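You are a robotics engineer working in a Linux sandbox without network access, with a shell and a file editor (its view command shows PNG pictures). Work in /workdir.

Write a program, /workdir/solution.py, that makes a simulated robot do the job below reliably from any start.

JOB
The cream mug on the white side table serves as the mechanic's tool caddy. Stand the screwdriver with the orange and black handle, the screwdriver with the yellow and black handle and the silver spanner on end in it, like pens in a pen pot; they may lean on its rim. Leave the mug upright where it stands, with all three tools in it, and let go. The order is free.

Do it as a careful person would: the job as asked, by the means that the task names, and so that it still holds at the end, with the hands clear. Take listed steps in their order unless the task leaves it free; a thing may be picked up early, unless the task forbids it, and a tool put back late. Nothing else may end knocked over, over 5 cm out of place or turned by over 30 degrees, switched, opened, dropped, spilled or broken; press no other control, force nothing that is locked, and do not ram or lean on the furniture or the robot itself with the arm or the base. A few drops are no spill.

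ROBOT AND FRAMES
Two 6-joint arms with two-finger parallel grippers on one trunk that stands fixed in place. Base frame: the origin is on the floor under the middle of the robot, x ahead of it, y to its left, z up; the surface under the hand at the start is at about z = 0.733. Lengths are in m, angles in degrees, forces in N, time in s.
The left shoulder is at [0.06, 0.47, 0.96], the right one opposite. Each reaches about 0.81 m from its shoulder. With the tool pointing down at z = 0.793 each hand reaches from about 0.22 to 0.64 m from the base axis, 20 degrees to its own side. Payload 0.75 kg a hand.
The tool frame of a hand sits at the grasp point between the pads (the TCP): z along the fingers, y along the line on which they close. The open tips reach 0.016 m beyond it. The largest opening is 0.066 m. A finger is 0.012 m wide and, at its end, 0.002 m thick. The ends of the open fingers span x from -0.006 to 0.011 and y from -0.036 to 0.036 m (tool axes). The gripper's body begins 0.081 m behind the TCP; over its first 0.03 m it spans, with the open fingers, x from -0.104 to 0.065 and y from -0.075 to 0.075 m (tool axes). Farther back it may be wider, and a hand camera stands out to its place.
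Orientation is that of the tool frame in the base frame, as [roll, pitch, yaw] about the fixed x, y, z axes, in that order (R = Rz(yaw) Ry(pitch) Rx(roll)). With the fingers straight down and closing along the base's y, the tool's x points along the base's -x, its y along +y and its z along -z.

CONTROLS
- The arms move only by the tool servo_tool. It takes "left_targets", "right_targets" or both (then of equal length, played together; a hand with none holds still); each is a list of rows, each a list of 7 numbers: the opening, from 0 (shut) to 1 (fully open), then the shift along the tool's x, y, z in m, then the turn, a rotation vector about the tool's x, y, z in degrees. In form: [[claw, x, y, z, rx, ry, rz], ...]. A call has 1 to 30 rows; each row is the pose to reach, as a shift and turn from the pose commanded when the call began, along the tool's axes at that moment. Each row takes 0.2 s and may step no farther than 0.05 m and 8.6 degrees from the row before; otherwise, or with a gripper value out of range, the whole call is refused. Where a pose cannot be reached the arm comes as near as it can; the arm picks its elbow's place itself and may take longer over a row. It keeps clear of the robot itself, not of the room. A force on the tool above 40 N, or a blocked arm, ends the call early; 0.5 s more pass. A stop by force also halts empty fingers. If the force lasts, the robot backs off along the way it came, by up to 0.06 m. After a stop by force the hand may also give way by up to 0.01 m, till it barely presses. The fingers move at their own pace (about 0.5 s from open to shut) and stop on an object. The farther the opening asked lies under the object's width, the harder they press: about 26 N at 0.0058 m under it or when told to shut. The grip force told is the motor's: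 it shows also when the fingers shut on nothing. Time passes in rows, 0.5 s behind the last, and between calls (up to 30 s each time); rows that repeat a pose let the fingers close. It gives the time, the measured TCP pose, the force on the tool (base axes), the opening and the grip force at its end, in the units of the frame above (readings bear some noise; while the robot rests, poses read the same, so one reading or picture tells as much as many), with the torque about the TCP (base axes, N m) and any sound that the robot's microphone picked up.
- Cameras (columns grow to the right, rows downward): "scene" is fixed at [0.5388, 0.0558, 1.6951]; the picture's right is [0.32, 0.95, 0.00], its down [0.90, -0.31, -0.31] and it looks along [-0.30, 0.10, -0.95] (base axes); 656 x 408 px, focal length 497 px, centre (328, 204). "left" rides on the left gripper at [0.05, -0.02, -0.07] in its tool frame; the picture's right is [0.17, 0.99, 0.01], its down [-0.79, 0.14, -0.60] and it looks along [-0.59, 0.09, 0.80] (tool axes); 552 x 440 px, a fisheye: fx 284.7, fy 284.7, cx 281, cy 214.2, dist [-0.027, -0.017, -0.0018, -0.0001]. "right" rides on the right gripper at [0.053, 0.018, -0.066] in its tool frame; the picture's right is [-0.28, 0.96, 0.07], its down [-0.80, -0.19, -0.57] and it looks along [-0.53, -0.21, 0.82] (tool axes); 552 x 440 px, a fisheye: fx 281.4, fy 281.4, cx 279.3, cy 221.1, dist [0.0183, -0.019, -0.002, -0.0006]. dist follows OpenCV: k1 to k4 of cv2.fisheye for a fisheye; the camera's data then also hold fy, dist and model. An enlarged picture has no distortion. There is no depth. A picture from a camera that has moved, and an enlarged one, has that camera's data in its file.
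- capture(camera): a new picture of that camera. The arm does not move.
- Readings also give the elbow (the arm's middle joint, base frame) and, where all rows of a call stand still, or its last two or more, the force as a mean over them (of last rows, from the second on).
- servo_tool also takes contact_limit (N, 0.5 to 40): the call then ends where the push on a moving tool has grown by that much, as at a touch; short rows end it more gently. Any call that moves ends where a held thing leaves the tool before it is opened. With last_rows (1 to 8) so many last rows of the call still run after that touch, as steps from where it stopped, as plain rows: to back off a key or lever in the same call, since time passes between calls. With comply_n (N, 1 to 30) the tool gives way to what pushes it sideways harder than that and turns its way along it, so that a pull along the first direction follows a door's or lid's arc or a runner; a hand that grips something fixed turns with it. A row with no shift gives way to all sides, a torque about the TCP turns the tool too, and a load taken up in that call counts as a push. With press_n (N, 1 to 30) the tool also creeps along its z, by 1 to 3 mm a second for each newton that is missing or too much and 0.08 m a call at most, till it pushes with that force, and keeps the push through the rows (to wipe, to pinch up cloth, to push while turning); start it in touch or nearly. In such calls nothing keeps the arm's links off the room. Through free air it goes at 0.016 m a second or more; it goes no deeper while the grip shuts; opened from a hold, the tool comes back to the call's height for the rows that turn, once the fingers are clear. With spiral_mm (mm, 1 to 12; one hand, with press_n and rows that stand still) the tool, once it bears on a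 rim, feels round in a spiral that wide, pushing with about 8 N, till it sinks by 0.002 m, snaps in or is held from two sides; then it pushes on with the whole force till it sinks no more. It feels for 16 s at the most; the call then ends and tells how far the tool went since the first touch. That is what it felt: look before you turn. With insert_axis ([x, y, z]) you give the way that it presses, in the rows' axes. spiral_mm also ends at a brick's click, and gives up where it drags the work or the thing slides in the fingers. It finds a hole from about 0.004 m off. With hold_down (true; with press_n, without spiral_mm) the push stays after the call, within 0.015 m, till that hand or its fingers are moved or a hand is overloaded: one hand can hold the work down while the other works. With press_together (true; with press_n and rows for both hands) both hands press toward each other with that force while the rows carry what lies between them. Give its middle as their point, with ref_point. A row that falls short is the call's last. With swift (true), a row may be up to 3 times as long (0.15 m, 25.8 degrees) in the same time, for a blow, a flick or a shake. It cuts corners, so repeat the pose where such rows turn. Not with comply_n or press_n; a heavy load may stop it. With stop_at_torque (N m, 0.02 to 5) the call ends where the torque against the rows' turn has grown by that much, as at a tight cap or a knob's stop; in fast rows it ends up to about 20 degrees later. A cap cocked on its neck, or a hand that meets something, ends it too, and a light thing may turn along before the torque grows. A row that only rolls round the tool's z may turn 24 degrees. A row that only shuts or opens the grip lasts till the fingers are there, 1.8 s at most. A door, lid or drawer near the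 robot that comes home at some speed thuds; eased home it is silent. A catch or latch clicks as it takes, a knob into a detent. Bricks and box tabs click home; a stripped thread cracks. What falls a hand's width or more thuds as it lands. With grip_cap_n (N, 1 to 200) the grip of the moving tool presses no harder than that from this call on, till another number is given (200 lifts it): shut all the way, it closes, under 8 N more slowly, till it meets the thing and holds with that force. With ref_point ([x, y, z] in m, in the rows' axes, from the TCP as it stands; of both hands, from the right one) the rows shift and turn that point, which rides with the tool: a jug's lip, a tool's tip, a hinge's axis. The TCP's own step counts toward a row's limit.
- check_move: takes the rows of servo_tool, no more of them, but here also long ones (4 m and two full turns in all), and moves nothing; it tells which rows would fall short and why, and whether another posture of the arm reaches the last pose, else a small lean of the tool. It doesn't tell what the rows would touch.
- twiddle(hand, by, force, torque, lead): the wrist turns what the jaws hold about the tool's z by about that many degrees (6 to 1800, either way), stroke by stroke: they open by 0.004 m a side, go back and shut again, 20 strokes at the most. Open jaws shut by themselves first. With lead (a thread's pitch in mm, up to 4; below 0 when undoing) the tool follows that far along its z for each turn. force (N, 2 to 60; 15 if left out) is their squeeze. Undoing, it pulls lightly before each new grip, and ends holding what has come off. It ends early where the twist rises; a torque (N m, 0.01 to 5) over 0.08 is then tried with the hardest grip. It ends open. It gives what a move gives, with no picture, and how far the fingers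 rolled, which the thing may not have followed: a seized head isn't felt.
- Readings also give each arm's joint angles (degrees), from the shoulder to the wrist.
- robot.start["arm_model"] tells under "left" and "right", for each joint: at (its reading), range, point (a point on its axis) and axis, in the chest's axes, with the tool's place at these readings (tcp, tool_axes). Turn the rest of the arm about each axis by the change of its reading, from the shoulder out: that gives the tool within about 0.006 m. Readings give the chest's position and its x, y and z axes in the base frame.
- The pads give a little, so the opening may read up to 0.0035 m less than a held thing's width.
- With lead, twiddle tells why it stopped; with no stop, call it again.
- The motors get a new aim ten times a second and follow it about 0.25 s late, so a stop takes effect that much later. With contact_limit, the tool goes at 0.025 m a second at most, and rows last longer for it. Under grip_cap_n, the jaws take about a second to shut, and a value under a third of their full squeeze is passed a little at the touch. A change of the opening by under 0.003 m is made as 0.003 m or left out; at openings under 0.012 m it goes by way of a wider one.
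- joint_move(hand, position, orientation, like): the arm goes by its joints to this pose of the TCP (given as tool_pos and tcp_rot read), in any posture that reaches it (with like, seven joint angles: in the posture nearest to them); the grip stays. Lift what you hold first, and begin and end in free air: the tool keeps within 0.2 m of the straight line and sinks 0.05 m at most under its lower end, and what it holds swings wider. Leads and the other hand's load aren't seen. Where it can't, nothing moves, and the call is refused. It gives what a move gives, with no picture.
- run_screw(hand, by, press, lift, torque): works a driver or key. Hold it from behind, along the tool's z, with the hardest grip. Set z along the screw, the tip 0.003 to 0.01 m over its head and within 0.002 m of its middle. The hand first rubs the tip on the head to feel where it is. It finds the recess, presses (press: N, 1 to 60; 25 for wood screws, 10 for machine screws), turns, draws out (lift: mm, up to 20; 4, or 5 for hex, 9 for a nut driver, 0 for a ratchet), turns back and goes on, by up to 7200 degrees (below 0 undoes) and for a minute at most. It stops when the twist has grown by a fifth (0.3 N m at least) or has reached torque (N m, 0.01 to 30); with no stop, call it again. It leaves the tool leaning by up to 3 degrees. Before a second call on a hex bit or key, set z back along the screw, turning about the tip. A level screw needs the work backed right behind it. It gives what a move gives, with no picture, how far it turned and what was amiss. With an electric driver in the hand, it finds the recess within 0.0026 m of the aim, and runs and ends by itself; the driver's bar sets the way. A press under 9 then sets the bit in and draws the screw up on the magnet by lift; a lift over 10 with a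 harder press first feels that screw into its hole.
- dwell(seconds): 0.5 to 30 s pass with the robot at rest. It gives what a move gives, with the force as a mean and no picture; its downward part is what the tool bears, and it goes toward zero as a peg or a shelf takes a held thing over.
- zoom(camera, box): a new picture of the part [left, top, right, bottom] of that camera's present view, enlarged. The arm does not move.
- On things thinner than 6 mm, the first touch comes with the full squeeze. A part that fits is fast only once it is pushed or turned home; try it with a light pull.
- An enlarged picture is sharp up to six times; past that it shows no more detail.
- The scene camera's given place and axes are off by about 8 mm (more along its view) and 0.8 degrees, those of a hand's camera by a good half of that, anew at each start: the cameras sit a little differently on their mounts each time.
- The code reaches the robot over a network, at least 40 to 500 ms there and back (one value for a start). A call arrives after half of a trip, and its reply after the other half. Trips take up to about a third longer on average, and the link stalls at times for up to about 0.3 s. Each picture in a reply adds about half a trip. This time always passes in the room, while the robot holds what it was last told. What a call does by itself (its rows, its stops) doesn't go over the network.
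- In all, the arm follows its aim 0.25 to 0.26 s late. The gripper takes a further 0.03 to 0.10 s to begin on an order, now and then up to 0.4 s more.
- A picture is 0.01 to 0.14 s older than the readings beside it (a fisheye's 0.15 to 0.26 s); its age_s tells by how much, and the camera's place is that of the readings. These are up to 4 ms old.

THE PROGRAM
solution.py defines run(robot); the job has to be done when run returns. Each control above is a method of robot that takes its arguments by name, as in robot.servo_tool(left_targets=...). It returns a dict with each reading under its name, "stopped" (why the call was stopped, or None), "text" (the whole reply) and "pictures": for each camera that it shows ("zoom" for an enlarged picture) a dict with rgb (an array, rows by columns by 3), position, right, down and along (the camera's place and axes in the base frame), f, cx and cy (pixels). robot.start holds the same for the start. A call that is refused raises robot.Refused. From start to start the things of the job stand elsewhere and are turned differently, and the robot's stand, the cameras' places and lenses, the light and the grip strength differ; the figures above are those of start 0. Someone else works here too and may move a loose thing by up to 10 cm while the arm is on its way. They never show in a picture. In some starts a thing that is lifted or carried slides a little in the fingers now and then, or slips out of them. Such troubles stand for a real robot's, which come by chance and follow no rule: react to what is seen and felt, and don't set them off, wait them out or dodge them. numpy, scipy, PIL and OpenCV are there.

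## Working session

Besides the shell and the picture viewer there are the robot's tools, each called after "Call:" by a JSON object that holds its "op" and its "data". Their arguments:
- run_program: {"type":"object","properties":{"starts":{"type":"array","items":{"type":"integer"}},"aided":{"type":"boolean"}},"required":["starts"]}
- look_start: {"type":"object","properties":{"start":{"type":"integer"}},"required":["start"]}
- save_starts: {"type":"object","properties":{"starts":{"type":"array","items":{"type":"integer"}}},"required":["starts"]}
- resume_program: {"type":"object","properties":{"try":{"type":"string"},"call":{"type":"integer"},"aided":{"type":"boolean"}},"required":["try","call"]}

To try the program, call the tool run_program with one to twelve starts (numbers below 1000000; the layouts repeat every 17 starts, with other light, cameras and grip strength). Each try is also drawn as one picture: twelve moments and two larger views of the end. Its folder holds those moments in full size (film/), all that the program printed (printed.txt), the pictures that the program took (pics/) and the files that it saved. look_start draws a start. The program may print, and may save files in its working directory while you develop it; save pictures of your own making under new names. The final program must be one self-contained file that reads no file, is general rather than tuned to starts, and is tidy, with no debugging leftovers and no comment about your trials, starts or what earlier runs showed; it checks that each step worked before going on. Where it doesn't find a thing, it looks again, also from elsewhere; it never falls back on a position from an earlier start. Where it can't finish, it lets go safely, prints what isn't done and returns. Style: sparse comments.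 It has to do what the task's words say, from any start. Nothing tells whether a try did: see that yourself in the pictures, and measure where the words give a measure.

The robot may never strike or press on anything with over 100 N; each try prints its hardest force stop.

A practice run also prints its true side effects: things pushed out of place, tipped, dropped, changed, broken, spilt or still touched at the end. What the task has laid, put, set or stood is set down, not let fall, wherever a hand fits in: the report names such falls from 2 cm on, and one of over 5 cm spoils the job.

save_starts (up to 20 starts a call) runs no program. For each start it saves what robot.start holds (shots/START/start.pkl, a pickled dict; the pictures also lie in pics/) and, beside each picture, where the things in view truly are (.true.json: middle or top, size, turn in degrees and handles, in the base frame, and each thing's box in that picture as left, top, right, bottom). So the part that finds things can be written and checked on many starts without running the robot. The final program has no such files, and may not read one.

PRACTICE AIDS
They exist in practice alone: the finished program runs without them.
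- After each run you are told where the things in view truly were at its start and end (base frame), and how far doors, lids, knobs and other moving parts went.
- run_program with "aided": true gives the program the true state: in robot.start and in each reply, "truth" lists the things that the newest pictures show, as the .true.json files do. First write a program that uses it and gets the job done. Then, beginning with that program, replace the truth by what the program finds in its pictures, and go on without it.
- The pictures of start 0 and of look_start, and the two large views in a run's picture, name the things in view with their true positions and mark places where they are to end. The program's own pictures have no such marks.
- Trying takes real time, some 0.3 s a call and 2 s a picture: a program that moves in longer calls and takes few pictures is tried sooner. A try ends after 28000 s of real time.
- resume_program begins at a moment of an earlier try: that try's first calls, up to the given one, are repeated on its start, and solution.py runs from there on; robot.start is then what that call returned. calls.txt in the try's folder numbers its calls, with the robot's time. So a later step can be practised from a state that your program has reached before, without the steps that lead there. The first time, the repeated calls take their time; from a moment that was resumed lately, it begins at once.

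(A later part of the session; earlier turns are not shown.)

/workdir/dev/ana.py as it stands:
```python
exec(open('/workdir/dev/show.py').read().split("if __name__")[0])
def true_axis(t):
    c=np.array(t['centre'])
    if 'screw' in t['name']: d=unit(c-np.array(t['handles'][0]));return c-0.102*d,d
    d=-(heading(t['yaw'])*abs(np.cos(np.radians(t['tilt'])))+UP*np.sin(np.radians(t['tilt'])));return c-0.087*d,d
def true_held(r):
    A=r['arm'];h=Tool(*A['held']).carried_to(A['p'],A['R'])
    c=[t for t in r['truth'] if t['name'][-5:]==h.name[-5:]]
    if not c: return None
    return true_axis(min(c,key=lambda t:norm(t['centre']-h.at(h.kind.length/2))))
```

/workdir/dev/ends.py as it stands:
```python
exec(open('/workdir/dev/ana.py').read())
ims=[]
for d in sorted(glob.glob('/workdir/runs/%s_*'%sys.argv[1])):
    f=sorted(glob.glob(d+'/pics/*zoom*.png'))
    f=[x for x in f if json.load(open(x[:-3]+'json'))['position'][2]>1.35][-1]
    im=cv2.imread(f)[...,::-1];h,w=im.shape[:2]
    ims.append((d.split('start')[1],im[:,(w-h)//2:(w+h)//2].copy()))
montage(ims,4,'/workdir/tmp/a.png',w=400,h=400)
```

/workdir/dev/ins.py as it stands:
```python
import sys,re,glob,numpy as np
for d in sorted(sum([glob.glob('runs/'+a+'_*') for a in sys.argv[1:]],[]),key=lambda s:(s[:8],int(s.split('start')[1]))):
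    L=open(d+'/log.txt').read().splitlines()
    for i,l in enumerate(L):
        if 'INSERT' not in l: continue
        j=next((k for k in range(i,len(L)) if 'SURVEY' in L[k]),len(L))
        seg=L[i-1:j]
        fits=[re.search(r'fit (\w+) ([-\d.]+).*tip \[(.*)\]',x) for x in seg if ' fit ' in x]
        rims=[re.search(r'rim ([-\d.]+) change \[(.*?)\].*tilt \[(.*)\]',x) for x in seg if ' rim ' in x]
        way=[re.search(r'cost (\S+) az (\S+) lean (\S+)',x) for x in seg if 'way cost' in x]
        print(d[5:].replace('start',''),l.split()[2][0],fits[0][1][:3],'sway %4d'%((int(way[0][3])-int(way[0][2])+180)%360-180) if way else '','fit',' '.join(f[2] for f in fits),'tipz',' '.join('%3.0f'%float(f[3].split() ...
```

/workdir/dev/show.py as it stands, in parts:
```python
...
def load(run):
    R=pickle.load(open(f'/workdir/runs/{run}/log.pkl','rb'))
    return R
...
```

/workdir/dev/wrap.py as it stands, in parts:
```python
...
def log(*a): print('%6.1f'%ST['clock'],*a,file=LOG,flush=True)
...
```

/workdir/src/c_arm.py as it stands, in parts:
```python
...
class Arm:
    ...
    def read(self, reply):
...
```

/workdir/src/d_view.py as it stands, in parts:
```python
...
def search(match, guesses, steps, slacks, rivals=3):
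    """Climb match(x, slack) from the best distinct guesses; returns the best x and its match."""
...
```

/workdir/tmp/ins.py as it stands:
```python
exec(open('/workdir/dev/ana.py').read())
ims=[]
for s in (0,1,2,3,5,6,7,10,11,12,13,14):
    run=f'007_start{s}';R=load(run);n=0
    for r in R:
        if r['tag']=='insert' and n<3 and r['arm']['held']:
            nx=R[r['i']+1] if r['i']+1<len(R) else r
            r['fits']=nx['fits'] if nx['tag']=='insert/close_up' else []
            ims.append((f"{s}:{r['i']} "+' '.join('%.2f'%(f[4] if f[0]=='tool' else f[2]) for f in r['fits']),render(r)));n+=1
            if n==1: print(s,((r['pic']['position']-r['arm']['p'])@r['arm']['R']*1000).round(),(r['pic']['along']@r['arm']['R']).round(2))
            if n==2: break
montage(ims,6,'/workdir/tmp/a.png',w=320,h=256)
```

```bash
cd /workdir; cp -r src tmp/src_013; python dev/ins.py 013; python dev/ends.py 013; grep -h real runs/013_*/log.txt | tr '\n' ' '
```

```text
013_200 l spa sway   18 fit 0.69 0.67 0.71 0.69 0.64 tipz  14  16  16  15  18 | rim 0.66 0.36 0.20 | chg 17  5  5 | tilt (3.4,-6.5) (2.5,-6.2) (1.7,-4.5) 
013_200 l yel sway   80 fit 0.82 0.83 0.80 0.86 0.88 tipz  26  27  23  27  28 | rim 0.50 0.45 0.44 | chg 21  7  9 | tilt (5.2,-6.) (4.8,-6.2) (3.,-6.6) 
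013_200 l ora sway  -65 fit 0.80 0.80 0.83 0.86 0.89 tipz  16  14  14  18  18 | rim 0.45 0.50 0.31 | chg 24  8  8 | tilt (3.4,-6.1) (2.6,-6.4) (2.4,-5.5) 
013_201 l spa sway    0 fit 0.65 0.62 0.68 0.67 0.68 tipz  18  21  19  18  19 | rim 0.60 0.25 0.33 | chg 17  5  2 | tilt (-0.9,2.6) (0.,2.3) (-0.1,2.2) 
013_201 l yel sway   52 fit 0.76 0.78 0.75 0.79 0.79 tipz  30  32  32  32  31 | rim 0.58 0.40 0.32 | chg 10  4  2 | tilt (-1.6,2.9) (-1.4,3.2) (-1.2,3.) 
013_201 l ora sway   94 fit 0.80 0.81 0.80 0.83 0.81 tipz  32  34  33  33  38 | rim 0.37 0.25 0.22 | chg  8  5  2 | tilt (-1.6,3.1) (-1.8,3.6) (-2.3,4.8) 
013_202 l spa sway   38 fit 0.68 0.69 0.71 0.71 0.69 tipz  36  30  34  35  35 | rim 0.53 0.13 0.24 | chg  7  2  4 | tilt (-1.3,-0.7) (-1.5,-0.9) (-2.1,-0.7) 
013_202 l yel sway  -34 fit 0.85 0.81 0.81 0.84 0.85 tipz  11  13  13  13  13 | rim 0.66 0.66 0.43 | chg  7  2  3 | tilt (-2.1,-1.6) (-1.9,-1.7) (-1.9,-1.4) 
013_202 l ora sway  -83 fit 0.76 0.71 0.76 0.80 0.79 tipz  53  56  58  55  55 | rim 0.40 0.38 0.21 | chg  6  5  2 | tilt (-1.8,-1.6) (-2.3,-2.) (-2.3,-2.1) 
013_203 l spa sway    0 fit 0.68 0.61 0.63 0.65 0.71 tipz  30  30  31  30  31 | rim 0.46 0.44 0.27 | chg 16  5  4 | tilt (-2.9,0.9) (-2.8,1.6) (-2.7,1.8) 
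013_203 l yel sway  -65 fit 0.79 0.80 0.80 0.81 0.82 tipz  19  21  21  20  21 | rim 0.46 0.43 0.42 | chg 13  5  1 | tilt (-3.3,1.2) (-2.8,1.4) (-2.9,0.9) 
013_203 l ora sway  -97 fit 0.66 0.70 0.74 0.78 0.76 tipz  56  57  57  57  57 | rim 0.34 0.29 0.35 | chg 11  5  2 | tilt (-2.7,1.2) (-3.3,0.3) (-3.8,0.2) 
013_204 l spa sway    0 fit 0.72 0.69 0.66 0.67 0.75 tipz  33  34  33  34  34 | rim 0.42 0.31 0.28 | chg 10  4  1 | tilt (0.7,0.4) (1.,0.7) (1.2,0.7) 
013_204 l yel sway  -82 fit 0.83 0.80 0.80 0.86 0.84 tipz  37  33  31  31  31 | rim 0.53 0.48 0.47 | chg  7  3  2 | tilt (-0.4,1.4) (0.2,0.9) (0.1,1.3) 
013_204 l ora sway   65 fit 0.84 0.82 0.81 0.85 0.85 tipz  12   9   9   9  10 | rim 0.46 0.24 0.23 | chg  7  4  3 | tilt (0.1,2.6) (-0.3,3.) (-0.8,3.2) 
013_205 l spa sway   20 fit 0.69 tipz  36 | rim  | chg  | tilt  !stopped in row 6 (left hand): the held thing 
013_205 l spa sway    0 fit 0.70 0.64 0.65 0.67 0.70 tipz  19  33  34  34  33 | rim 0.60 0.29 0.29 | chg 10  3  2 | tilt (0.7,-0.3) (0.2,-0.3) (-0.2,-0.5) 
013_205 l yel sway  -38 fit 0.80 0.72 0.72 0.71 0.79 tipz  55  51  54  50  50 | rim 0.51 0.46 0.44 | chg  9  7  2 | tilt (0.7,-1.5) (1.,-1.2) (1.,-1.) 
013_205 l ora sway  -95 fit 0.77 0.76 0.76 0.73 0.77 tipz  37  35  35  38  39 | rim 0.37 0.32 0.25 | chg  7  3  6 | tilt (0.7,-0.9) (1.2,-0.5) (1.,2.7) 
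013_206 l spa sway  -20 fit 0.64 0.60 0.62 0.62 0.64 tipz  36  34  33  34  34 | rim 0.42 0.40 0.30 | chg  9  2  2 | tilt (-0.4,-1.9) (-0.,-1.8) (0.2,-1.4) 
013_206 l yel sway   36 fit 0.80 0.76 0.77 0.79 0.80 tipz  36  36  36  35  36 | rim 0.43 0.44 0.38 | chg  5  5  3 | tilt (0.4,-0.5) (1.,-0.4) (0.8,0.7) 
013_206 l ora sway   94 fit 0.76 0.77 0.70 0.77 0.80 tipz  36  33  39  37  37 | rim 0.37 0.32 0.33 | chg  8  3  3 | tilt (0.4,0.3) (1.2,0.3) (0.6,0.6) 
013_207 l spa sway    0 fit 0.64 0.65 0.65 0.71 0.72 tipz  29  29  28  29  28 | rim 0.37 0.15 0.23 | chg 18 14  2 | tilt (-3.5,-2.5) (-2.6,-1.6) (-2.2,-1.2) 
013_207 l yel sway   35 fit 0.80 0.82 0.79 0.83 0.83 tipz  16  16  12  12  12 | rim 0.63 0.29 0.27 | chg 13  3  6 | tilt (-1.1,0.5) (0.,-0.3) (0.4,-1.4) 
013_207 l ora sway   96 fit 0.78 0.74 0.76 0.77 0.77 tipz  49  50  49  50  50 | rim 0.38 0.18 0.18 | chg 18  4  7 | tilt (-2.2,-0.3) (-0.9,-0.8) (-0.8,-0.6) 
013_208 l spa sway    0 fit 0.74 0.64 0.64 0.68 0.75 tipz  27  38  37  38  38 | rim 0.17 0.42 0.31 | chg 22  9  4 | tilt (-6.,-2.5) (-6.1,-3.) (-6.,-3.1) 
013_208 l yel  fit 0.27 tipz  98 | rim  | chg  | tilt  !the yellow screwdriver lies askew in the fing !stopped in row 1 (left hand): the held thing 
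013_208 l yel sway   49 fit 0.79 0.73 0.75 0.76 0.81 tipz   1   4   4   4   5 | rim 0.63 0.44 0.50 | chg 29  5  4 | tilt (-3.7,-3.6) (-3.3,-3.9) (-3.1,-4.5) 
013_208 l ora  fit 0.54 tipz  66 | rim  | chg  | tilt  !the orange screwdriver lies askew in the fing
013_208 l ora sway   93 fit 0.82 0.75 0.75 0.83 0.80 tipz  22  22  22  22  18 | rim 0.43 0.29 0.29 | chg 25  6 11 | tilt (-3.,-5.2) (-2.3,-5.6) (-4.4,-4.8) 
013_209 l spa sway    0 fit 0.65 0.66 0.69 0.66 0.71 tipz  31  31  31  31  31 | rim 0.52 0.33 0.27 | chg  9  1  1 | tilt (0.9,-1.1) (0.9,-1.3) (0.8,-1.8) 
013_209 l yel sway   65 fit 0.64 0.84 0.82 0.86 0.86 tipz  18  20  15  20  15 | rim 0.56 0.12 0.17 | chg  9  0  2 | tilt (-0.7,-2.5) (-0.7,-2.5) (-1.4,-3.7) 
013_209 r ora sway   83 fit 0.68 0.73 0.75 0.79 0.78 tipz  48  46  45  46  46 | rim 0.47 0.40 0.21 | chg 15  6  3 | tilt (-1.4,-4.8) (-1.1,-5.4) (-0.2,-5.9) 
013_210 l spa sway   21 fit 0.66 0.66 0.68 0.66 0.66 tipz  46  51  50  51  47 | rim 0.41 0.09 0.15 | chg  7  0  6 | tilt (-0.4,0.2) (-0.4,0.2) (-0.3,1.5) 
013_210 r yel sway   18 fit 0.81 0.76 0.76 0.77 0.83 tipz  33  36  35  34  34 | rim 0.41 0.49 0.44 | chg  2  7  3 | tilt (-0.8,-1.2) (-1.6,-0.6) (-1.7,-1.1) 
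013_210 r ora sway   67 fit 0.76 0.73 0.75 0.78 0.78 tipz  34  36  34  36  35 | rim 0.32 0.28 0.31 | chg  5  6  1 | tilt (-0.1,-0.5) (0.6,-1.7) (0.5,-1.4) 
013_211 l spa sway    0 fit 0.72 tipz  12 | rim  | chg  | tilt  !stopped in row 4 (left hand): the held thing 
013_211 l spa sway   20 fit 0.72 0.63 0.67 0.67 0.74 tipz  40  45  40  41  40 | rim 0.47 0.29 0.27 | chg 16  3  3 | tilt (1.1,-3.) (1.1,-2.4) (0.7,-2.6) 
013_211 l yel sway  -36 fit 0.82 0.76 0.74 0.80 0.82 tipz  32  46  45  45  46 | rim 0.72 0.56 0.53 | chg 18  4  3 | tilt (1.6,-2.8) (1.2,-2.5) (1.1,-2.2) 
013_211 l ora sway  -37 fit 0.79 0.76 0.78 0.79 0.81 tipz  48  50  50  49  49 | rim 0.59 0.46 0.30 | chg 11  3  8 | tilt (2.6,-1.7) (2.4,-2.4) (1.9,-2.6) 
 207.8 real 486  210.3 real 503  196.9 real 440  271.5 real 641  249.2 real 588  267.6 real 614  274.9 real 633  192.4 real 449  286.1 real 661  185.7 real 427  195.6 real 465  297.3 real 654 
```

View /workdir/tmp/a.png

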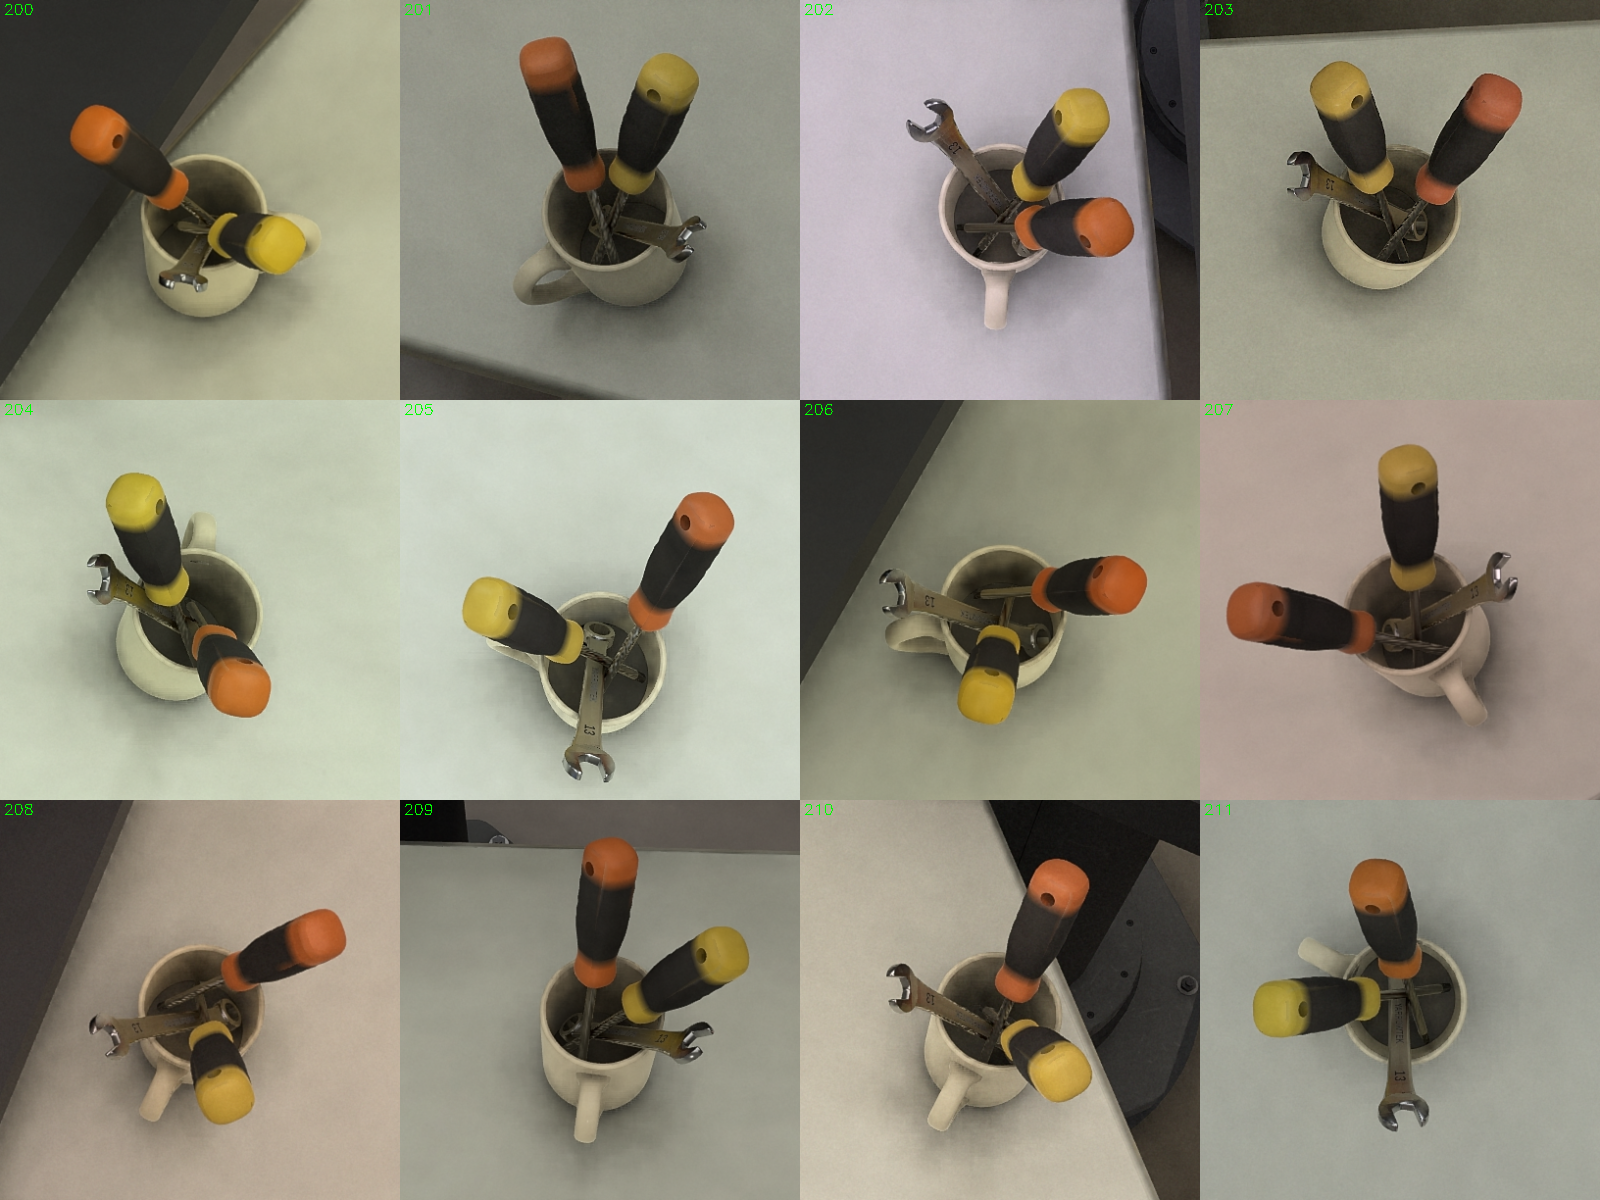

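```bash
cd /workdir && cat > tmp/t12.py <<'P'
import re,glob,sys,numpy as np
rows=[]
for d in sorted(sum([glob.glob('runs/'+a+'_*') for a in sys.argv[1:]],[])):
    L=open(d+'/log.txt').read().splitlines()
    T=lambda l:[(n,np.array(t.split(),float),float(a),float(b)) for n,t,a,b in re.findall(r'\| (\w+) tip \[(.*?)\] lean (\S+) to (\S+)',l)]
    for i,l in enumerate(L):
        if 'INSERT' not in l or 'spann' in L[i+2]+L[i+3]: continue
        j=next((k for k in range(i,len(L)) if 'SURVEY' in L[k]),len(L))
        if any('SETBACK' in x for x in L[i:j]): continue
        tr=[x for x in L[i:j] if 'TRUE' in x]
        if not tr: continue
        w=[x for x in L[i:j] if 'way cost' in x][0];m=re.search(r'az (\S+) lean (\S+).*seated tip \[(.*)\]',w);lean=float(m[2]);az=float(m[1]);aim=np.array(m[3].split(),float)
        near=lambda ts:min([t for t in ts if t[0]=='cro'],key=lambda t:abs((t[3]-lean+180)%360-180))
        b=near(T(tr[-1]));a=near(T(next(x for x in L[j:] if 'TRUE' in x)))
        def loc(t,p=None):
            p=t[1] if p is None else p
            u=np.array([np.cos(np.radians(t[3])),np.sin(np.radians(t[3]))]);return -p[:2]@u,p[0]*u[1]-p[1]*u[0],p[2]
        x,y,z=loc(b);chord=x+np.sqrt(max(35**2-y*y,0))
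        rows.append((chord,'%s sway %4d aim (%3.0f %3.0f) before (%3.0f %3.0f %3.0f) lean %2.0f | after (%3.0f %3.0f %3.0f) lean %2.0f turned %3.0f'%(d[5:].ljust(13),(lean-az+180)%360-180,*loc(b,aim)[:2],x,y,z,b[2],*loc(a),a[2],(a[3]-b[3]+180)%360-180)))
for c,r in sorted(rows): print('%3.0f'%c,r)
P
python tmp/t12.py 012
```

```text
Traceback (most recent call last):
  File "/workdir/tmp/t12.py", line 14, in <module>
    b=near(T(tr[-1]));a=near(T(next(x for x in L[j:] if 'TRUE' in x)))
                               ~~~~^^^^^^^^^^^^^^^^^^^^^^^^^^^^^^^^^
StopIteration
```

```bash
cd /workdir && sed -i "s/        if not tr: continue/        if not tr or not any('TRUE' in x for x in L[j:]): continue/" tmp/t12.py && python tmp/t12.py 012; sed -n '/INSERT/,/SURVEY/p' runs/012_start103/log.txt | tail -48 | cut -c1-220
```

```text
 46 012_start103  sway  -82 aim ( 18  13) before ( 21  24   2) lean 23 | after ( 30  18   1) lean 31 turned   6
 47 012_start110  sway   37 aim ( 14 -17) before ( 20 -22   9) lean 26 | after ( 30 -18   2) lean 33 turned  -1
 50 012_start107  sway  -35 aim ( 15  16) before ( 24  24   6) lean 26 | after ( 28  13   1) lean 31 turned  -4
 55 012_start10   sway   94 aim ( 21  -7) before ( 27 -21   4) lean 24 | after ( 16 -22   0) lean 24 turned  20
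 55 012_start5    sway  -95 aim ( 17 -14) before ( 20  -3   8) lean 18 | after ( 28  -6   1) lean 29 turned -66
 56 012_start108  sway   36 aim ( 15 -16) before ( 27 -20   1) lean 25 | after ( 27 -13   1) lean 31 turned  -2
 56 012_start14   sway  -95 aim ( 22  -2) before ( 25  16   8) lean 17 | after ( 25  11   1) lean 28 turned -51
 57 012_start11   sway   49 aim ( 20 -10) before ( 29 -22   5) lean 24 | after ( 28   1   0) lean 29 turned -19
 57 012_start103  sway  -37 aim ( 20   9) before ( 27  18   1) lean 24 | after ( 26   7   1) lean 31 turned  10
 58 012_start107  sway   70 aim ( 21  -7) before ( 27 -15   3) lean 25 | after ( 31 -17   0) lean 28 turned   4
 58 012_start110  sway   36 aim ( 20  -8) before ( 27 -16   1) lean 26 | after ( 41  -6   1) lean 35 turned   4
 59 012_start5    sway  -35 aim ( 17  14) before ( 30  20   2) lean 24 | after ( 38  12   9) lean 40 turned  -1
 59 012_start10   sway   34 aim ( 20 -10) before ( 27 -13  15) lean 24 | after ( 40   1   0) lean 34 turned  -8
 60 012_start105  sway   94 aim ( 21  -7) before ( 31 -19   4) lean 25 | after ( 30   3  15) lean 40 turned  75
 61 012_start108  sway   18 aim ( 20  -9) before ( 28 -13   2) lean 27 | after ( 31 -13   1) lean 31 turned   2
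 61 012_start14   sway   53 aim ( 21  -7) before ( 28 -13  10) lean 26 | after ( 41  -7   1) lean 35 turned  -7
 61 012_start102  sway   50 aim ( 18  13) before ( 27   7  10) lean 25 | after ( 30  11  15) lean 40 turned -22
 61 012_start0    sway  -36 aim ( 19  10) before ( 30  15   5) lean 27 | after ( 38   6   1) lean 34 turned   0
 62 012_start102  sway    0 aim ( 18 -12) before ( 30 -13   9) lean 26 | after ( 40  -7   1) lean 34 turned   4
 64 012_start13   sway   68 aim ( 22  -1) before ( 31 -12  11) lean 25 | after ( 42  -4   1) lean 36 turned  -7
 66 012_start13   sway  -65 aim ( 22   3) before ( 37  19  10) lean 23 | after ( 42   4   2) lean 32 turned   5
 70 012_start0    sway   95 aim ( 20   9) before ( 36 -11   7) lean 26 | after ( 22 -14   0) lean 26 turned  34
 70 012_start105  sway   52 aim ( 22  -2) before ( 36  -8   1) lean 28 | after ( 40  -6   1) lean 34 turned   2
 115.3   line left [545.3 129.2 895.2] err [-2.9  0.2 -2.8] q [-23  35  90 -76  40 -60] F [2.0, -0.9, 4.2] w 0.0328
 117.6   press moved [ 0.3 -1.3 -6.5] F [2.4, -0.3, 6.7] z 885.9
 117.6   pic 18 insert capture left
 117.6       TRUE mug [574. 154. 739.] | cro tip [-9 31  1] lean 24 to -108 | spa tip [-26 -15   2] lean 36 to 25
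 117.6     fit yellow 0.75 moved [-1.1  0.4  1. ] hand [0.8 0.3 5. ] tip [-149.6    1.2   50. ]
 117.6     off axis 19.6
 121.3   grip (0.0628,) 0.0627 z 885.7
 123.6   line left [526.3 175.3 918.6] err [-1.1 -0.1 -5. ] q [-18  28  98 -76  44 -57] F [15.9, -6.7, -6.2] w 0.0627
 123.6 SURVEY
 191.1 INSERT left
 191.1   pic 27 insert capture left
 191.1       TRUE mug [574. 154. 739.] | cro tip [-3 27  1] lean 31 to -98 | spa tip [-26 -14   2] lean 36 to 25
 191.1     fit orange 0.70 moved [-0.3  0.3  2.2] hand [-0.4  0.3  1.4] tip [-152.7    7.9   38.6]
 191.1   way cost 1.1 az -73 lean -155 entry tip [  0.5   2.6 108. ] seated tip [ 4.2 21.6  0. ]
 195.7   travel left [-21  18  88 -80  50 -60] err [-2.1  1.3 -3.1] w 0.0312
 195.7   pic 28 insert capture left
 195.7       TRUE mug [574. 154. 739.] | cro tip [-3 27  1] lean 31 to -98 | cro tip [ -4  17 199] lean 22 to -143 | spa tip [-26 -14   2] lean 36 to 25
 195.7     fit orange 0.74 moved [-0.3 -0.5  0.4] hand [-0.2 -0.3  1. ] tip [-153.     7.    36.1]
 195.7     rim 0.33 change [0. 0. 0.] rim [578.7 154.7 827.7] tilt [0. 0.]
 199.9   travel left [ -57    7   80   17   74 -156] err [-1.1 -1.3  2.7] w 0.0312
 199.9   pic 29 insert capture left
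 199.9       TRUE mug [574. 154. 739.] | cro tip [-3 27  1] lean 31 to -98 | spa tip [-26 -14   2] lean 36 to 25
 199.9     fit orange 0.80 moved [ 0.9  0.4 -0.4] hand [-1.   0.2  1.5] tip [-153.4    7.3   38.3]
 199.9     rim 0.26 change [  5.3 -14.    2.1] rim [584.  140.7 829.8] tilt [1.9 1.2]
 203.8   travel left [-21  18  88 -80  50 -60] err [ 0.8  1.5 -0.8] w 0.0312
 205.0   line left [ 532.6  120.1 1077.6] err [0.8 0.4 3.1] q [-22  20  84 -76  49 -64] F [-16.9, 7.7, -3.6] w 0.0312
 207.7   line left [532.6 120.1 997.6] err [-0.7 -1.6 -1.9] q [-22  26  91 -88  47 -47] F [2.7, 0.1, 4.8] w 0.0312
 207.7   pic 30 insert capture left
 207.7       TRUE mug [574. 154. 739.] | cro tip [-3 27  1] lean 31 to -98 | cro tip [  4   5 112] lean 23 to -137 | spa tip [-26 -14   2] lean 36 to 25
 207.7     fit orange 0.71 moved [ 0.   0.5 -1.6] hand [-0.6  0.8  3. ] tip [-154.1   10.9   34.6]
 207.7     rim 0.28 change [-11.8   9.8  -0.1] rim [572.2 150.5 829.7] tilt [1.8 0.3]
 210.1   line left [525.3 128.4 992.3] err [-0.8  0.2 -2. ] q [-21  25  95 -90  48 -43] F [17.7, -8.3, -5.1] w 0.0312
 212.4   line left [528.1 143.1 938.3] err [-0.6  0.3  5.1] q [-20  30  98 -96  50 -32] F [1.3, -1.9, 4.7] w 0.0312
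 212.4   pic 31 insert capture left
 212.4       TRUE mug [574. 154. 739.] | cro tip [-3 27  1] lean 31 to -98 | cro tip [ 4 27 60] lean 23 to -141 | spa tip [-26 -14   2] lean 36 to 25
 212.4     fit orange 0.75 moved [ 0.4 -0.8 -0.1] hand [-1.  -0.   3.3] tip [-154.6    7.3   34.9]
 212.4     rim 0.30 change [ 1.1  1.5 -0.4] rim [573.4 152.  829.3] tilt [2.1 1.6]
 212.4     off axis 18.6
 214.6   line left [525.8 144.6 931.1] err [ 1.3  2.4 -4. ] q [-19  31  98 -95  49 -33] F [2.9, -1.3, 2.3] w 0.0312
 216.1   line left [526.1 146.2 901.1] err [-0.8 -0.7  0.8] q [-19  34  99 -99  51 -27] F [-3.8, 0.1, 3.9] w 0.0312
 218.4   press moved [  0.3  -0.1 -17.2] F [-2.9, 1.1, 5.6] z 884.7
 218.4   pic 32 insert capture left
 218.4       TRUE mug [574. 154. 739.] | cro tip [-3 27  1] lean 31 to -98 | cro tip [-1 32  2] lean 23 to -137 | spa tip [-26 -14   2] lean 36 to 25
 218.4     fit orange 0.76 moved [-0.6  0.1  1.8] hand [-0.8  0.1  1.3] tip [-153.1    7.3   38.7]
 218.4     off axis 16.3
 222.7   grip (0.0612,) 0.0614 z 883.9
 225.0   line left [509.3 199.6 904.8] err [-0.8 -0.1  1.6] q [-13  30 107 -97  57 -23] F [14.8, -4.8, -8.2] w 0.0614
 225.0 SURVEY
```

```bash
cd /workdir && cat dev/ana.py; cat > tmp/t13.py <<'P'
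exec(open('/workdir/dev/ana.py').read())
for n in ('012_start5','012_start102','012_start13'):
    R=load(n)
    for r in (R[0],R[-2]):
        print(n,r['tag'])
        for t in r['truth'] or []: print('   ',{k:v for k,v in t.items() if k!='box'})
    r=[r for r in R if r['truth']][-1];print(r['tag'])
    for t in r['truth'] or []: print('   ',{k:v for k,v in t.items() if k!='box'})
P
python tmp/t13.py
```

```text
exec(open('/workdir/dev/show.py').read().split("if __name__")[0])
def true_axis(t):
    c=np.array(t['centre'])
    if 'screw' in t['name']: d=unit(c-np.array(t['handles'][0]));return c-0.102*d,d
    d=-(heading(t['yaw'])*abs(np.cos(np.radians(t['tilt'])))+UP*np.sin(np.radians(t['tilt'])));return c-0.087*d,d
def true_held(r):
    A=r['arm'];h=Tool(*A['held']).carried_to(A['p'],A['R'])
    c=[t for t in r['truth'] if t['name'][-5:]==h.name[-5:]]
    if not c: return None
    return true_axis(min(c,key=lambda t:norm(t['centre']-h.at(h.kind.length/2))))
012_start5 survey
    {'name': 'cross screwdriver', 'centre': [0.458, 0.028, 0.741], 'size': [0.204, 0.034, 0.031], 'yaw': -25.0, 'tilt': 0, 'foot_top_z': [0.726, 0.756], 'handles': [[0.407, 0.052, 0.741]]}
    {'name': 'rod pot', 'top': [0.373, 0.181, 0.733], 'size': [0.051, 0.051], 'yaw': -12.0}
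    {'name': 'cross screwdriver', 'centre': [0.51, -0.072, 0.741], 'size': [0.204, 0.034, 0.031], 'yaw': 4.0, 'tilt': 0, 'foot_top_z': [0.726, 0.756], 'handles': [[0.453, -0.076, 0.741]]}
    {'name': 'spanner', 'centre': [0.404, 0.383, 0.729], 'size': [0.174, 0.03, 0.009], 'yaw': -77.0, 'tilt': 1, 'foot_top_z': [0.724, 0.735], 'handles': [[0.403, 0.382, 0.729]]}
012_start5 survey
    {'name': 'cross screwdriver', 'centre': [0.356, 0.155, 0.827], 'size': [0.204, 0.034, 0.031], 'yaw': 84.0, 'tilt': 52, 'foot_top_z': [0.736, 0.918], 'handles': [[0.352, 0.119, 0.87]]}
    {'name': 'rod pot', 'top': [0.373, 0.181, 0.733], 'size': [0.051, 0.051], 'yaw': -12.0}
    {'name': 'cross screwdriver', 'centre': [0.354, 0.192, 0.82], 'size': [0.204, 0.034, 0.031], 'yaw': -43.0, 'tilt': 111, 'foot_top_z': [0.719, 0.92], 'handles': [[0.335, 0.211, 0.869]]}
    {'name': 'spanner', 'centre': [0.384, 0.2, 0.806], 'size': [0.174, 0.03, 0.009], 'yaw': 44.0, 'tilt': 55, 'foot_top_z': [0.732, 0.88], 'handles': [[0.385, 0.2, 0.806]]}
survey/close_up
    {'name': 'cross screwdriver', 'centre': [0.356, 0.155, 0.827], 'size': [0.204, 0.034, 0.031], 'yaw': 84.0, 'tilt': 52, 'foot_top_z': [0.736, 0.918], 'handles': [[0.352, 0.119, 0.87]]}
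    {'name': 'rod pot', 'top': [0.373, 0.181, 0.733], 'size': [0.051, 0.051], 'yaw': -12.0}
    {'name': 'cross screwdriver', 'centre': [0.354, 0.192, 0.82], 'size': [0.204, 0.034, 0.031], 'yaw': -43.0, 'tilt': 111, 'foot_top_z': [0.719, 0.92], 'handles': [[0.335, 0.211, 0.869]]}
    {'name': 'spanner', 'centre': [0.384, 0.2, 0.806], 'size': [0.174, 0.03, 0.009], 'yaw': 44.0, 'tilt': 55, 'foot_top_z': [0.732, 0.88], 'handles': [[0.385, 0.2, 0.806]]}
012_start102 survey
    {'name': 'cross screwdriver', 'centre': [0.399, -0.019, 0.749], 'size': [0.204, 0.034, 0.031], 'yaw': -167.0, 'tilt': 0, 'foot_top_z': [0.733, 0.764], 'handles': [[0.454, -0.006, 0.748]]}
    {'name': 'rod pot', 'top': [0.405, 0.3, 0.74], 'size': [0.051, 0.051], 'yaw': 152.0}
    {'name': 'cross screwdriver', 'centre': [0.506, 0.2, 0.749], 'size': [0.204, 0.034, 0.031], 'yaw': 164.0, 'tilt': 0, 'foot_top_z': [0.733, 0.764], 'handles': [[0.56, 0.184, 0.748]]}
    {'name': 'spanner', 'centre': [0.319, 0.448, 0.737], 'size': [0.174, 0.03, 0.009], 'yaw': 143.0, 'tilt': 1, 'foot_top_z': [0.732, 0.743], 'handles': [[0.319, 0.449, 0.737]]}
012_start102 survey
    {'name': 'cross screwdriver', 'centre': [0.409, 0.263, 0.83], 'size': [0.204, 0.034, 0.031], 'yaw': 91.0, 'tilt': 116, 'foot_top_z': [0.735, 0.924], 'handles': [[0.41, 0.229, 0.875]]}
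    {'name': 'rod pot', 'top': [0.405, 0.3, 0.74], 'size': [0.051, 0.051], 'yaw': 152.0}
    {'name': 'cross screwdriver', 'centre': [0.42, 0.311, 0.831], 'size': [0.204, 0.034, 0.031], 'yaw': -162.0, 'tilt': 57, 'foot_top_z': [0.736, 0.926], 'handles': [[0.45, 0.32, 0.877]]}
    {'name': 'spanner', 'centre': [0.393, 0.282, 0.813], 'size': [0.174, 0.03, 0.009], 'yaw': -131.0, 'tilt': 55, 'foot_top_z': [0.739, 0.888], 'handles': [[0.392, 0.283, 0.814]]}
survey/close_up
    {'name': 'cross screwdriver', 'centre': [0.409, 0.263, 0.83], 'size': [0.204, 0.034, 0.031], 'yaw': 91.0, 'tilt': 116, 'foot_top_z': [0.735, 0.924], 'handles': [[0.41, 0.229, 0.875]]}
    {'name': 'cross screwdriver', 'centre': [0.42, 0.311, 0.831], 'size': [0.204, 0.034, 0.031], 'yaw': -162.0, 'tilt': 57, 'foot_top_z': [0.736, 0.926], 'handles': [[0.45, 0.32, 0.877]]}
    {'name': 'spanner', 'centre': [0.393, 0.282, 0.813], 'size': [0.174, 0.03, 0.009], 'yaw': -131.0, 'tilt': 55, 'foot_top_z': [0.739, 0.888], 'handles': [[0.392, 0.283, 0.814]]}
012_start13 survey
    {'name': 'cross screwdriver', 'centre': [0.266, -0.005, 0.756], 'size': [0.204, 0.034, 0.031], 'yaw': 170.0, 'tilt': 0, 'foot_top_z': [0.741, 0.772], 'handles': [[0.321, -0.015, 0.756]]}
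    {'name': 'rod pot', 'top': [0.24, 0.229, 0.748], 'size': [0.051, 0.051], 'yaw': 29.0}
    {'name': 'cross screwdriver', 'centre': [0.546, 0.031, 0.756], 'size': [0.204, 0.034, 0.031], 'yaw': 41.0, 'tilt': 0, 'foot_top_z': [0.741, 0.772], 'handles': [[0.503, -0.006, 0.756]]}
    {'name': 'spanner', 'centre': [0.528, 0.366, 0.745], 'size': [0.174, 0.03, 0.009], 'yaw': -43.0, 'tilt': 1, 'foot_top_z': [0.739, 0.75], 'handles': [[0.528, 0.365, 0.745]]}
012_start13 survey
    {'name': 'cross screwdriver', 'centre': [0.255, 0.22, 0.838], 'size': [0.204, 0.034, 0.031], 'yaw': 145.0, 'tilt': 56, 'foot_top_z': [0.745, 0.931], 'handles': [[0.281, 0.201, 0.884]]}
    {'name': 'rod pot', 'top': [0.239, 0.229, 0.748], 'size': [0.051, 0.051], 'yaw': 29.0}
    {'name': 'cross screwdriver', 'centre': [0.226, 0.23, 0.841], 'size': [0.204, 0.034, 0.031], 'yaw': 15.0, 'tilt': 64, 'foot_top_z': [0.742, 0.94], 'handles': [[0.197, 0.222, 0.889]]}
    {'name': 'spanner', 'centre': [0.243, 0.207, 0.821], 'size': [0.174, 0.03, 0.009], 'yaw': -88.0, 'tilt': 54, 'foot_top_z': [0.747, 0.894], 'handles': [[0.243, 0.207, 0.821]]}
survey/close_up
    {'name': 'cross screwdriver', 'centre': [0.255, 0.22, 0.838], 'size': [0.204, 0.034, 0.031], 'yaw': 145.0, 'tilt': 56, 'foot_top_z': [0.745, 0.931], 'handles': [[0.281, 0.201, 0.884]]}
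    {'name': 'rod pot', 'top': [0.239, 0.229, 0.748], 'size': [0.051, 0.051], 'yaw': 29.0}
    {'name': 'cross screwdriver', 'centre': [0.226, 0.23, 0.841], 'size': [0.204, 0.034, 0.031], 'yaw': 15.0, 'tilt': 64, 'foot_top_z': [0.742, 0.94], 'handles': [[0.197, 0.222, 0.889]]}
    {'name': 'spanner', 'centre': [0.243, 0.207, 0.821], 'size': [0.174, 0.03, 0.009], 'yaw': -88.0, 'tilt': 54, 'foot_top_z': [0.747, 0.894], 'handles': [[0.243, 0.207, 0.821]]}
```

```bash
cd /workdir && python - <<'P'
s=open('tmp/t12.py').read()
s=s.replace("        rows.append((chord,","        k=[k for k in range(i,j) if 'press moved' in L[k]][-1];ex=re.search(r'err.*F \\[.*?\\]',L[k-1])[0]+' '+L[k][14:]\n        rows.append((z,").replace("%360-180)))\nfor","%360-180)+ex))\nfor")
open('tmp/t14.py','w').write(s)
P
python tmp/t14.py 012 | cut -c1-18,44-74,80-103,115-
```

```text
  1 012_start103  efore ( 27  18   1) lean 24 | a( 26   7   1) lean 31 tu [-2.9  0.2 -2.8] q [-23  35  90 -76  40 -60] F [2.0, -0.9, 4.2]  moved [ 0.3 -1.3 -6.5] F [2.4, -0.3, 6.7] z 885.9
  1 012_start105  efore ( 36  -8   1) lean 28 | a( 40  -6   1) lean 34 tu [-1.   0.5 -0.1] q [  -9   14  135 -105   54  -54] F [1.9, -1.8, 5.3]  moved [ 0.4  0.3 -9.8] F [1.1, -0.3, 7.5] z 888.4
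  1 012_start108  efore ( 27 -20   1) lean 25 | a( 27 -13   1) lean 31 tu [ 2.3 -0.3 -1.9] q [ 51  29 100  92  35  49] F [2.8, 2.5, 4.0]  moved [  0.9   0.1 -15.3] F [2.2, 2.6, 5.5] z 885.8
  1 012_start110  efore ( 27 -16   1) lean 26 | a( 41  -6   1) lean 35 tu [ 1.3 -1.6  0.8] q [-17  26 106 -88  40 -74] F [2.4, 1.2, 5.1]  moved [ -0.7   0.5 -15.2] F [0.5, 0.7, 5.5] z 877.1
  2 012_start103  efore ( 21  24   2) lean 23 | a( 30  18   1) lean 31 tu [-0.8 -0.7  0.8] q [-19  34  99 -99  51 -27] F [-3.8, 0.1, 3.9]  moved [  0.3  -0.1 -17.2] F [-2.9, 1.1, 5.6] z 884.7
  2 012_start108  efore ( 28 -13   2) lean 27 | a( 31 -13   1) lean 31 tu [-2.  -0.1 -2.8] q [ 69  37  84 -78  37 -90] F [0.9, 4.4, 5.1]  moved [  0.    0.8 -15.4] F [0.2, 2.6, 7.1] z 889.7
  2 012_start5    efore ( 30  20   2) lean 24 | a( 38  12   9) lean 40 tu [0.1 0.5 0.5] q [ -31   14  135 -119   47  -26] F [0.9, -1.5, 5.7]  moved [  0.4   1.  -12.4] F [0.0, -1.0, 5.7] z 887.1
  3 012_start107  efore ( 27 -15   3) lean 25 | a( 31 -17   0) lean 28 tu [-0.7 -1.2  0.9] q [-19  37  89 -60  84 -82] F [1.5, -0.4, 5.4]  moved [  0.1  -0.1 -12.3] F [-2.7, 0.5, 5.4] z 879.6
  4 012_start10   efore ( 27 -21   4) lean 24 | a( 16 -22   0) lean 24 tu [ 1.4  0.3 -0.6] q [  2  30 121 -70  89 -45] F [-12.0, -0.2, 6.7]  moved [-0.3  0.2 -7.4] F [-14.3, 0.3, 7.5] z 881.5
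  4 012_start105  efore ( 31 -19   4) lean 25 | a( 30   3  15) lean 40 tu [-1.  -0.1  0.8] q [   1   25  134 -103   78  -39] F [3.8, 0.0, 4.9]  moved [-1.1  0.1 -8.5] F [-1.9, 0.0, 5.4] z 891.9
  5 012_start0    efore ( 30  15   5) lean 27 | a( 38   6   1) lean 34 tu [-0.4  0.8  0.3] q [-50  18 120  78  58  64] F [1.8, -1.3, 5.2]  moved [ -0.5  -0.4 -10.3] F [2.1, -2.2, 5.8] z 889.6
  5 012_start11   efore ( 29 -22   5) lean 24 | a( 28   1   0) lean 29 tu [ 0.2  0.9 -1. ] q [  -9   18  137 -126   56  -33] F [2.9, -2.4, 6.3]  moved [ -0.5   0.  -11.3] F [3.0, -1.7, 6.2] z 884.2
  6 012_start107  efore ( 24  24   6) lean 26 | a( 28  13   1) lean 31 tu [-0.2 -0.4  0.6] q [ -33   14  136 -121   46  -26] F [-0.2, -2.0, 6.0]  moved [  0.1   0.1 -11.4] F [1.1, -0.6, 6.6] z 885.4
  7 012_start0    efore ( 36 -11   7) lean 26 | a( 22 -14   0) lean 26 tu [ 0.4 -0.3  0. ] q [-56  32 115  66  92   6] F [-7.4, 8.5, 6.8]  moved [ 0.6 -0.1 -7.1] F [-7.0, 6.4, 7.2] z 886.4
  8 012_start14   efore ( 25  16   8) lean 17 | a( 25  11   1) lean 28 tu [ 2.2  0.2 -1.8] q [ -2  22 128 -73  87 -13] F [-11.3, 0.1, 5.2]  moved [ 0.4  0.1 -7.1] F [-12.2, -0.4, 5.5] z 909.0
  8 012_start5    efore ( 20  -3   8) lean 18 | a( 28  -6   1) lean 29 tu [ 3.5 -2.9  2.7] q [ -26   19  139 -126   64   -3] F [-7.3, 4.3, 6.9]  moved [  0.2  -0.1 -10. ] F [-6.8, 4.9, 7.7] z 897.6
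  9 012_start102  efore ( 30 -13   9) lean 26 | a( 40  -7   1) lean 34 tu [-0.4  1.9  1.3] q [-40   5 136  98  39  40] F [2.3, 0.5, 6.2]  moved [-0.6  0.3 -9.9] F [3.8, -0.1, 6.3] z 897.0
  9 012_start110  efore ( 20 -22   9) lean 26 | a( 30 -18   2) lean 33 tu [ 1.4 -1.3  1.1] q [-46  24 108  79  56  45] F [1.0, -2.0, 4.7]  moved [ -0.1   0.3 -13.3] F [0.5, -1.5, 5.4] z 899.4
 10 012_start102  efore ( 27   7  10) lean 25 | a( 30  11  15) lean 40 tu [ 0.  -1.4  0.2] q [ -2  23 119 -82  71 -57] F [2.2, 1.4, 4.6]  moved [ -0.8   0.2 -10.5] F [-1.9, 1.8, 5.2] z 899.2
 10 012_start13   efore ( 37  19  10) lean 23 | a( 42   4   2) lean 32 tu [ 1.  -0.6 -0.3] q [-16  14 144 -68  80   2] F [5.3, -1.1, 6.0]  moved [ 0.  -0.1 -5.9] F [4.0, -0.8, 6.2] z 889.9
 10 012_start14   efore ( 28 -13  10) lean 26 | a( 41  -7   1) lean 35 tu [-1.  -2.2  0.1] q [-11   7 138 -99  50 -58] F [2.2, -0.5, 5.6]  moved [-0.1 -0.8 -8.9] F [2.5, -0.6, 5.7] z 902.9
 11 012_start13   efore ( 31 -12  11) lean 25 | a( 42  -4   1) lean 36 tu [-0.5 -0.4  2.3] q [-16   2 149 -87  62 -47] F [2.9, -1.6, 6.5]  moved [ 1.1  0.2 -6.7] F [3.5, -0.4, 5.8] z 902.1
 15 012_start10   efore ( 27 -13  15) lean 24 | a( 40   1   0) lean 34 tu [-1.4 -0.4  1.6] q [ -3  14 140 -89  68 -39] F [4.0, -2.4, 5.1]  moved [-0.3 -0.1 -7.2] F [3.3, -1.0, 5.7] z 891.5
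```

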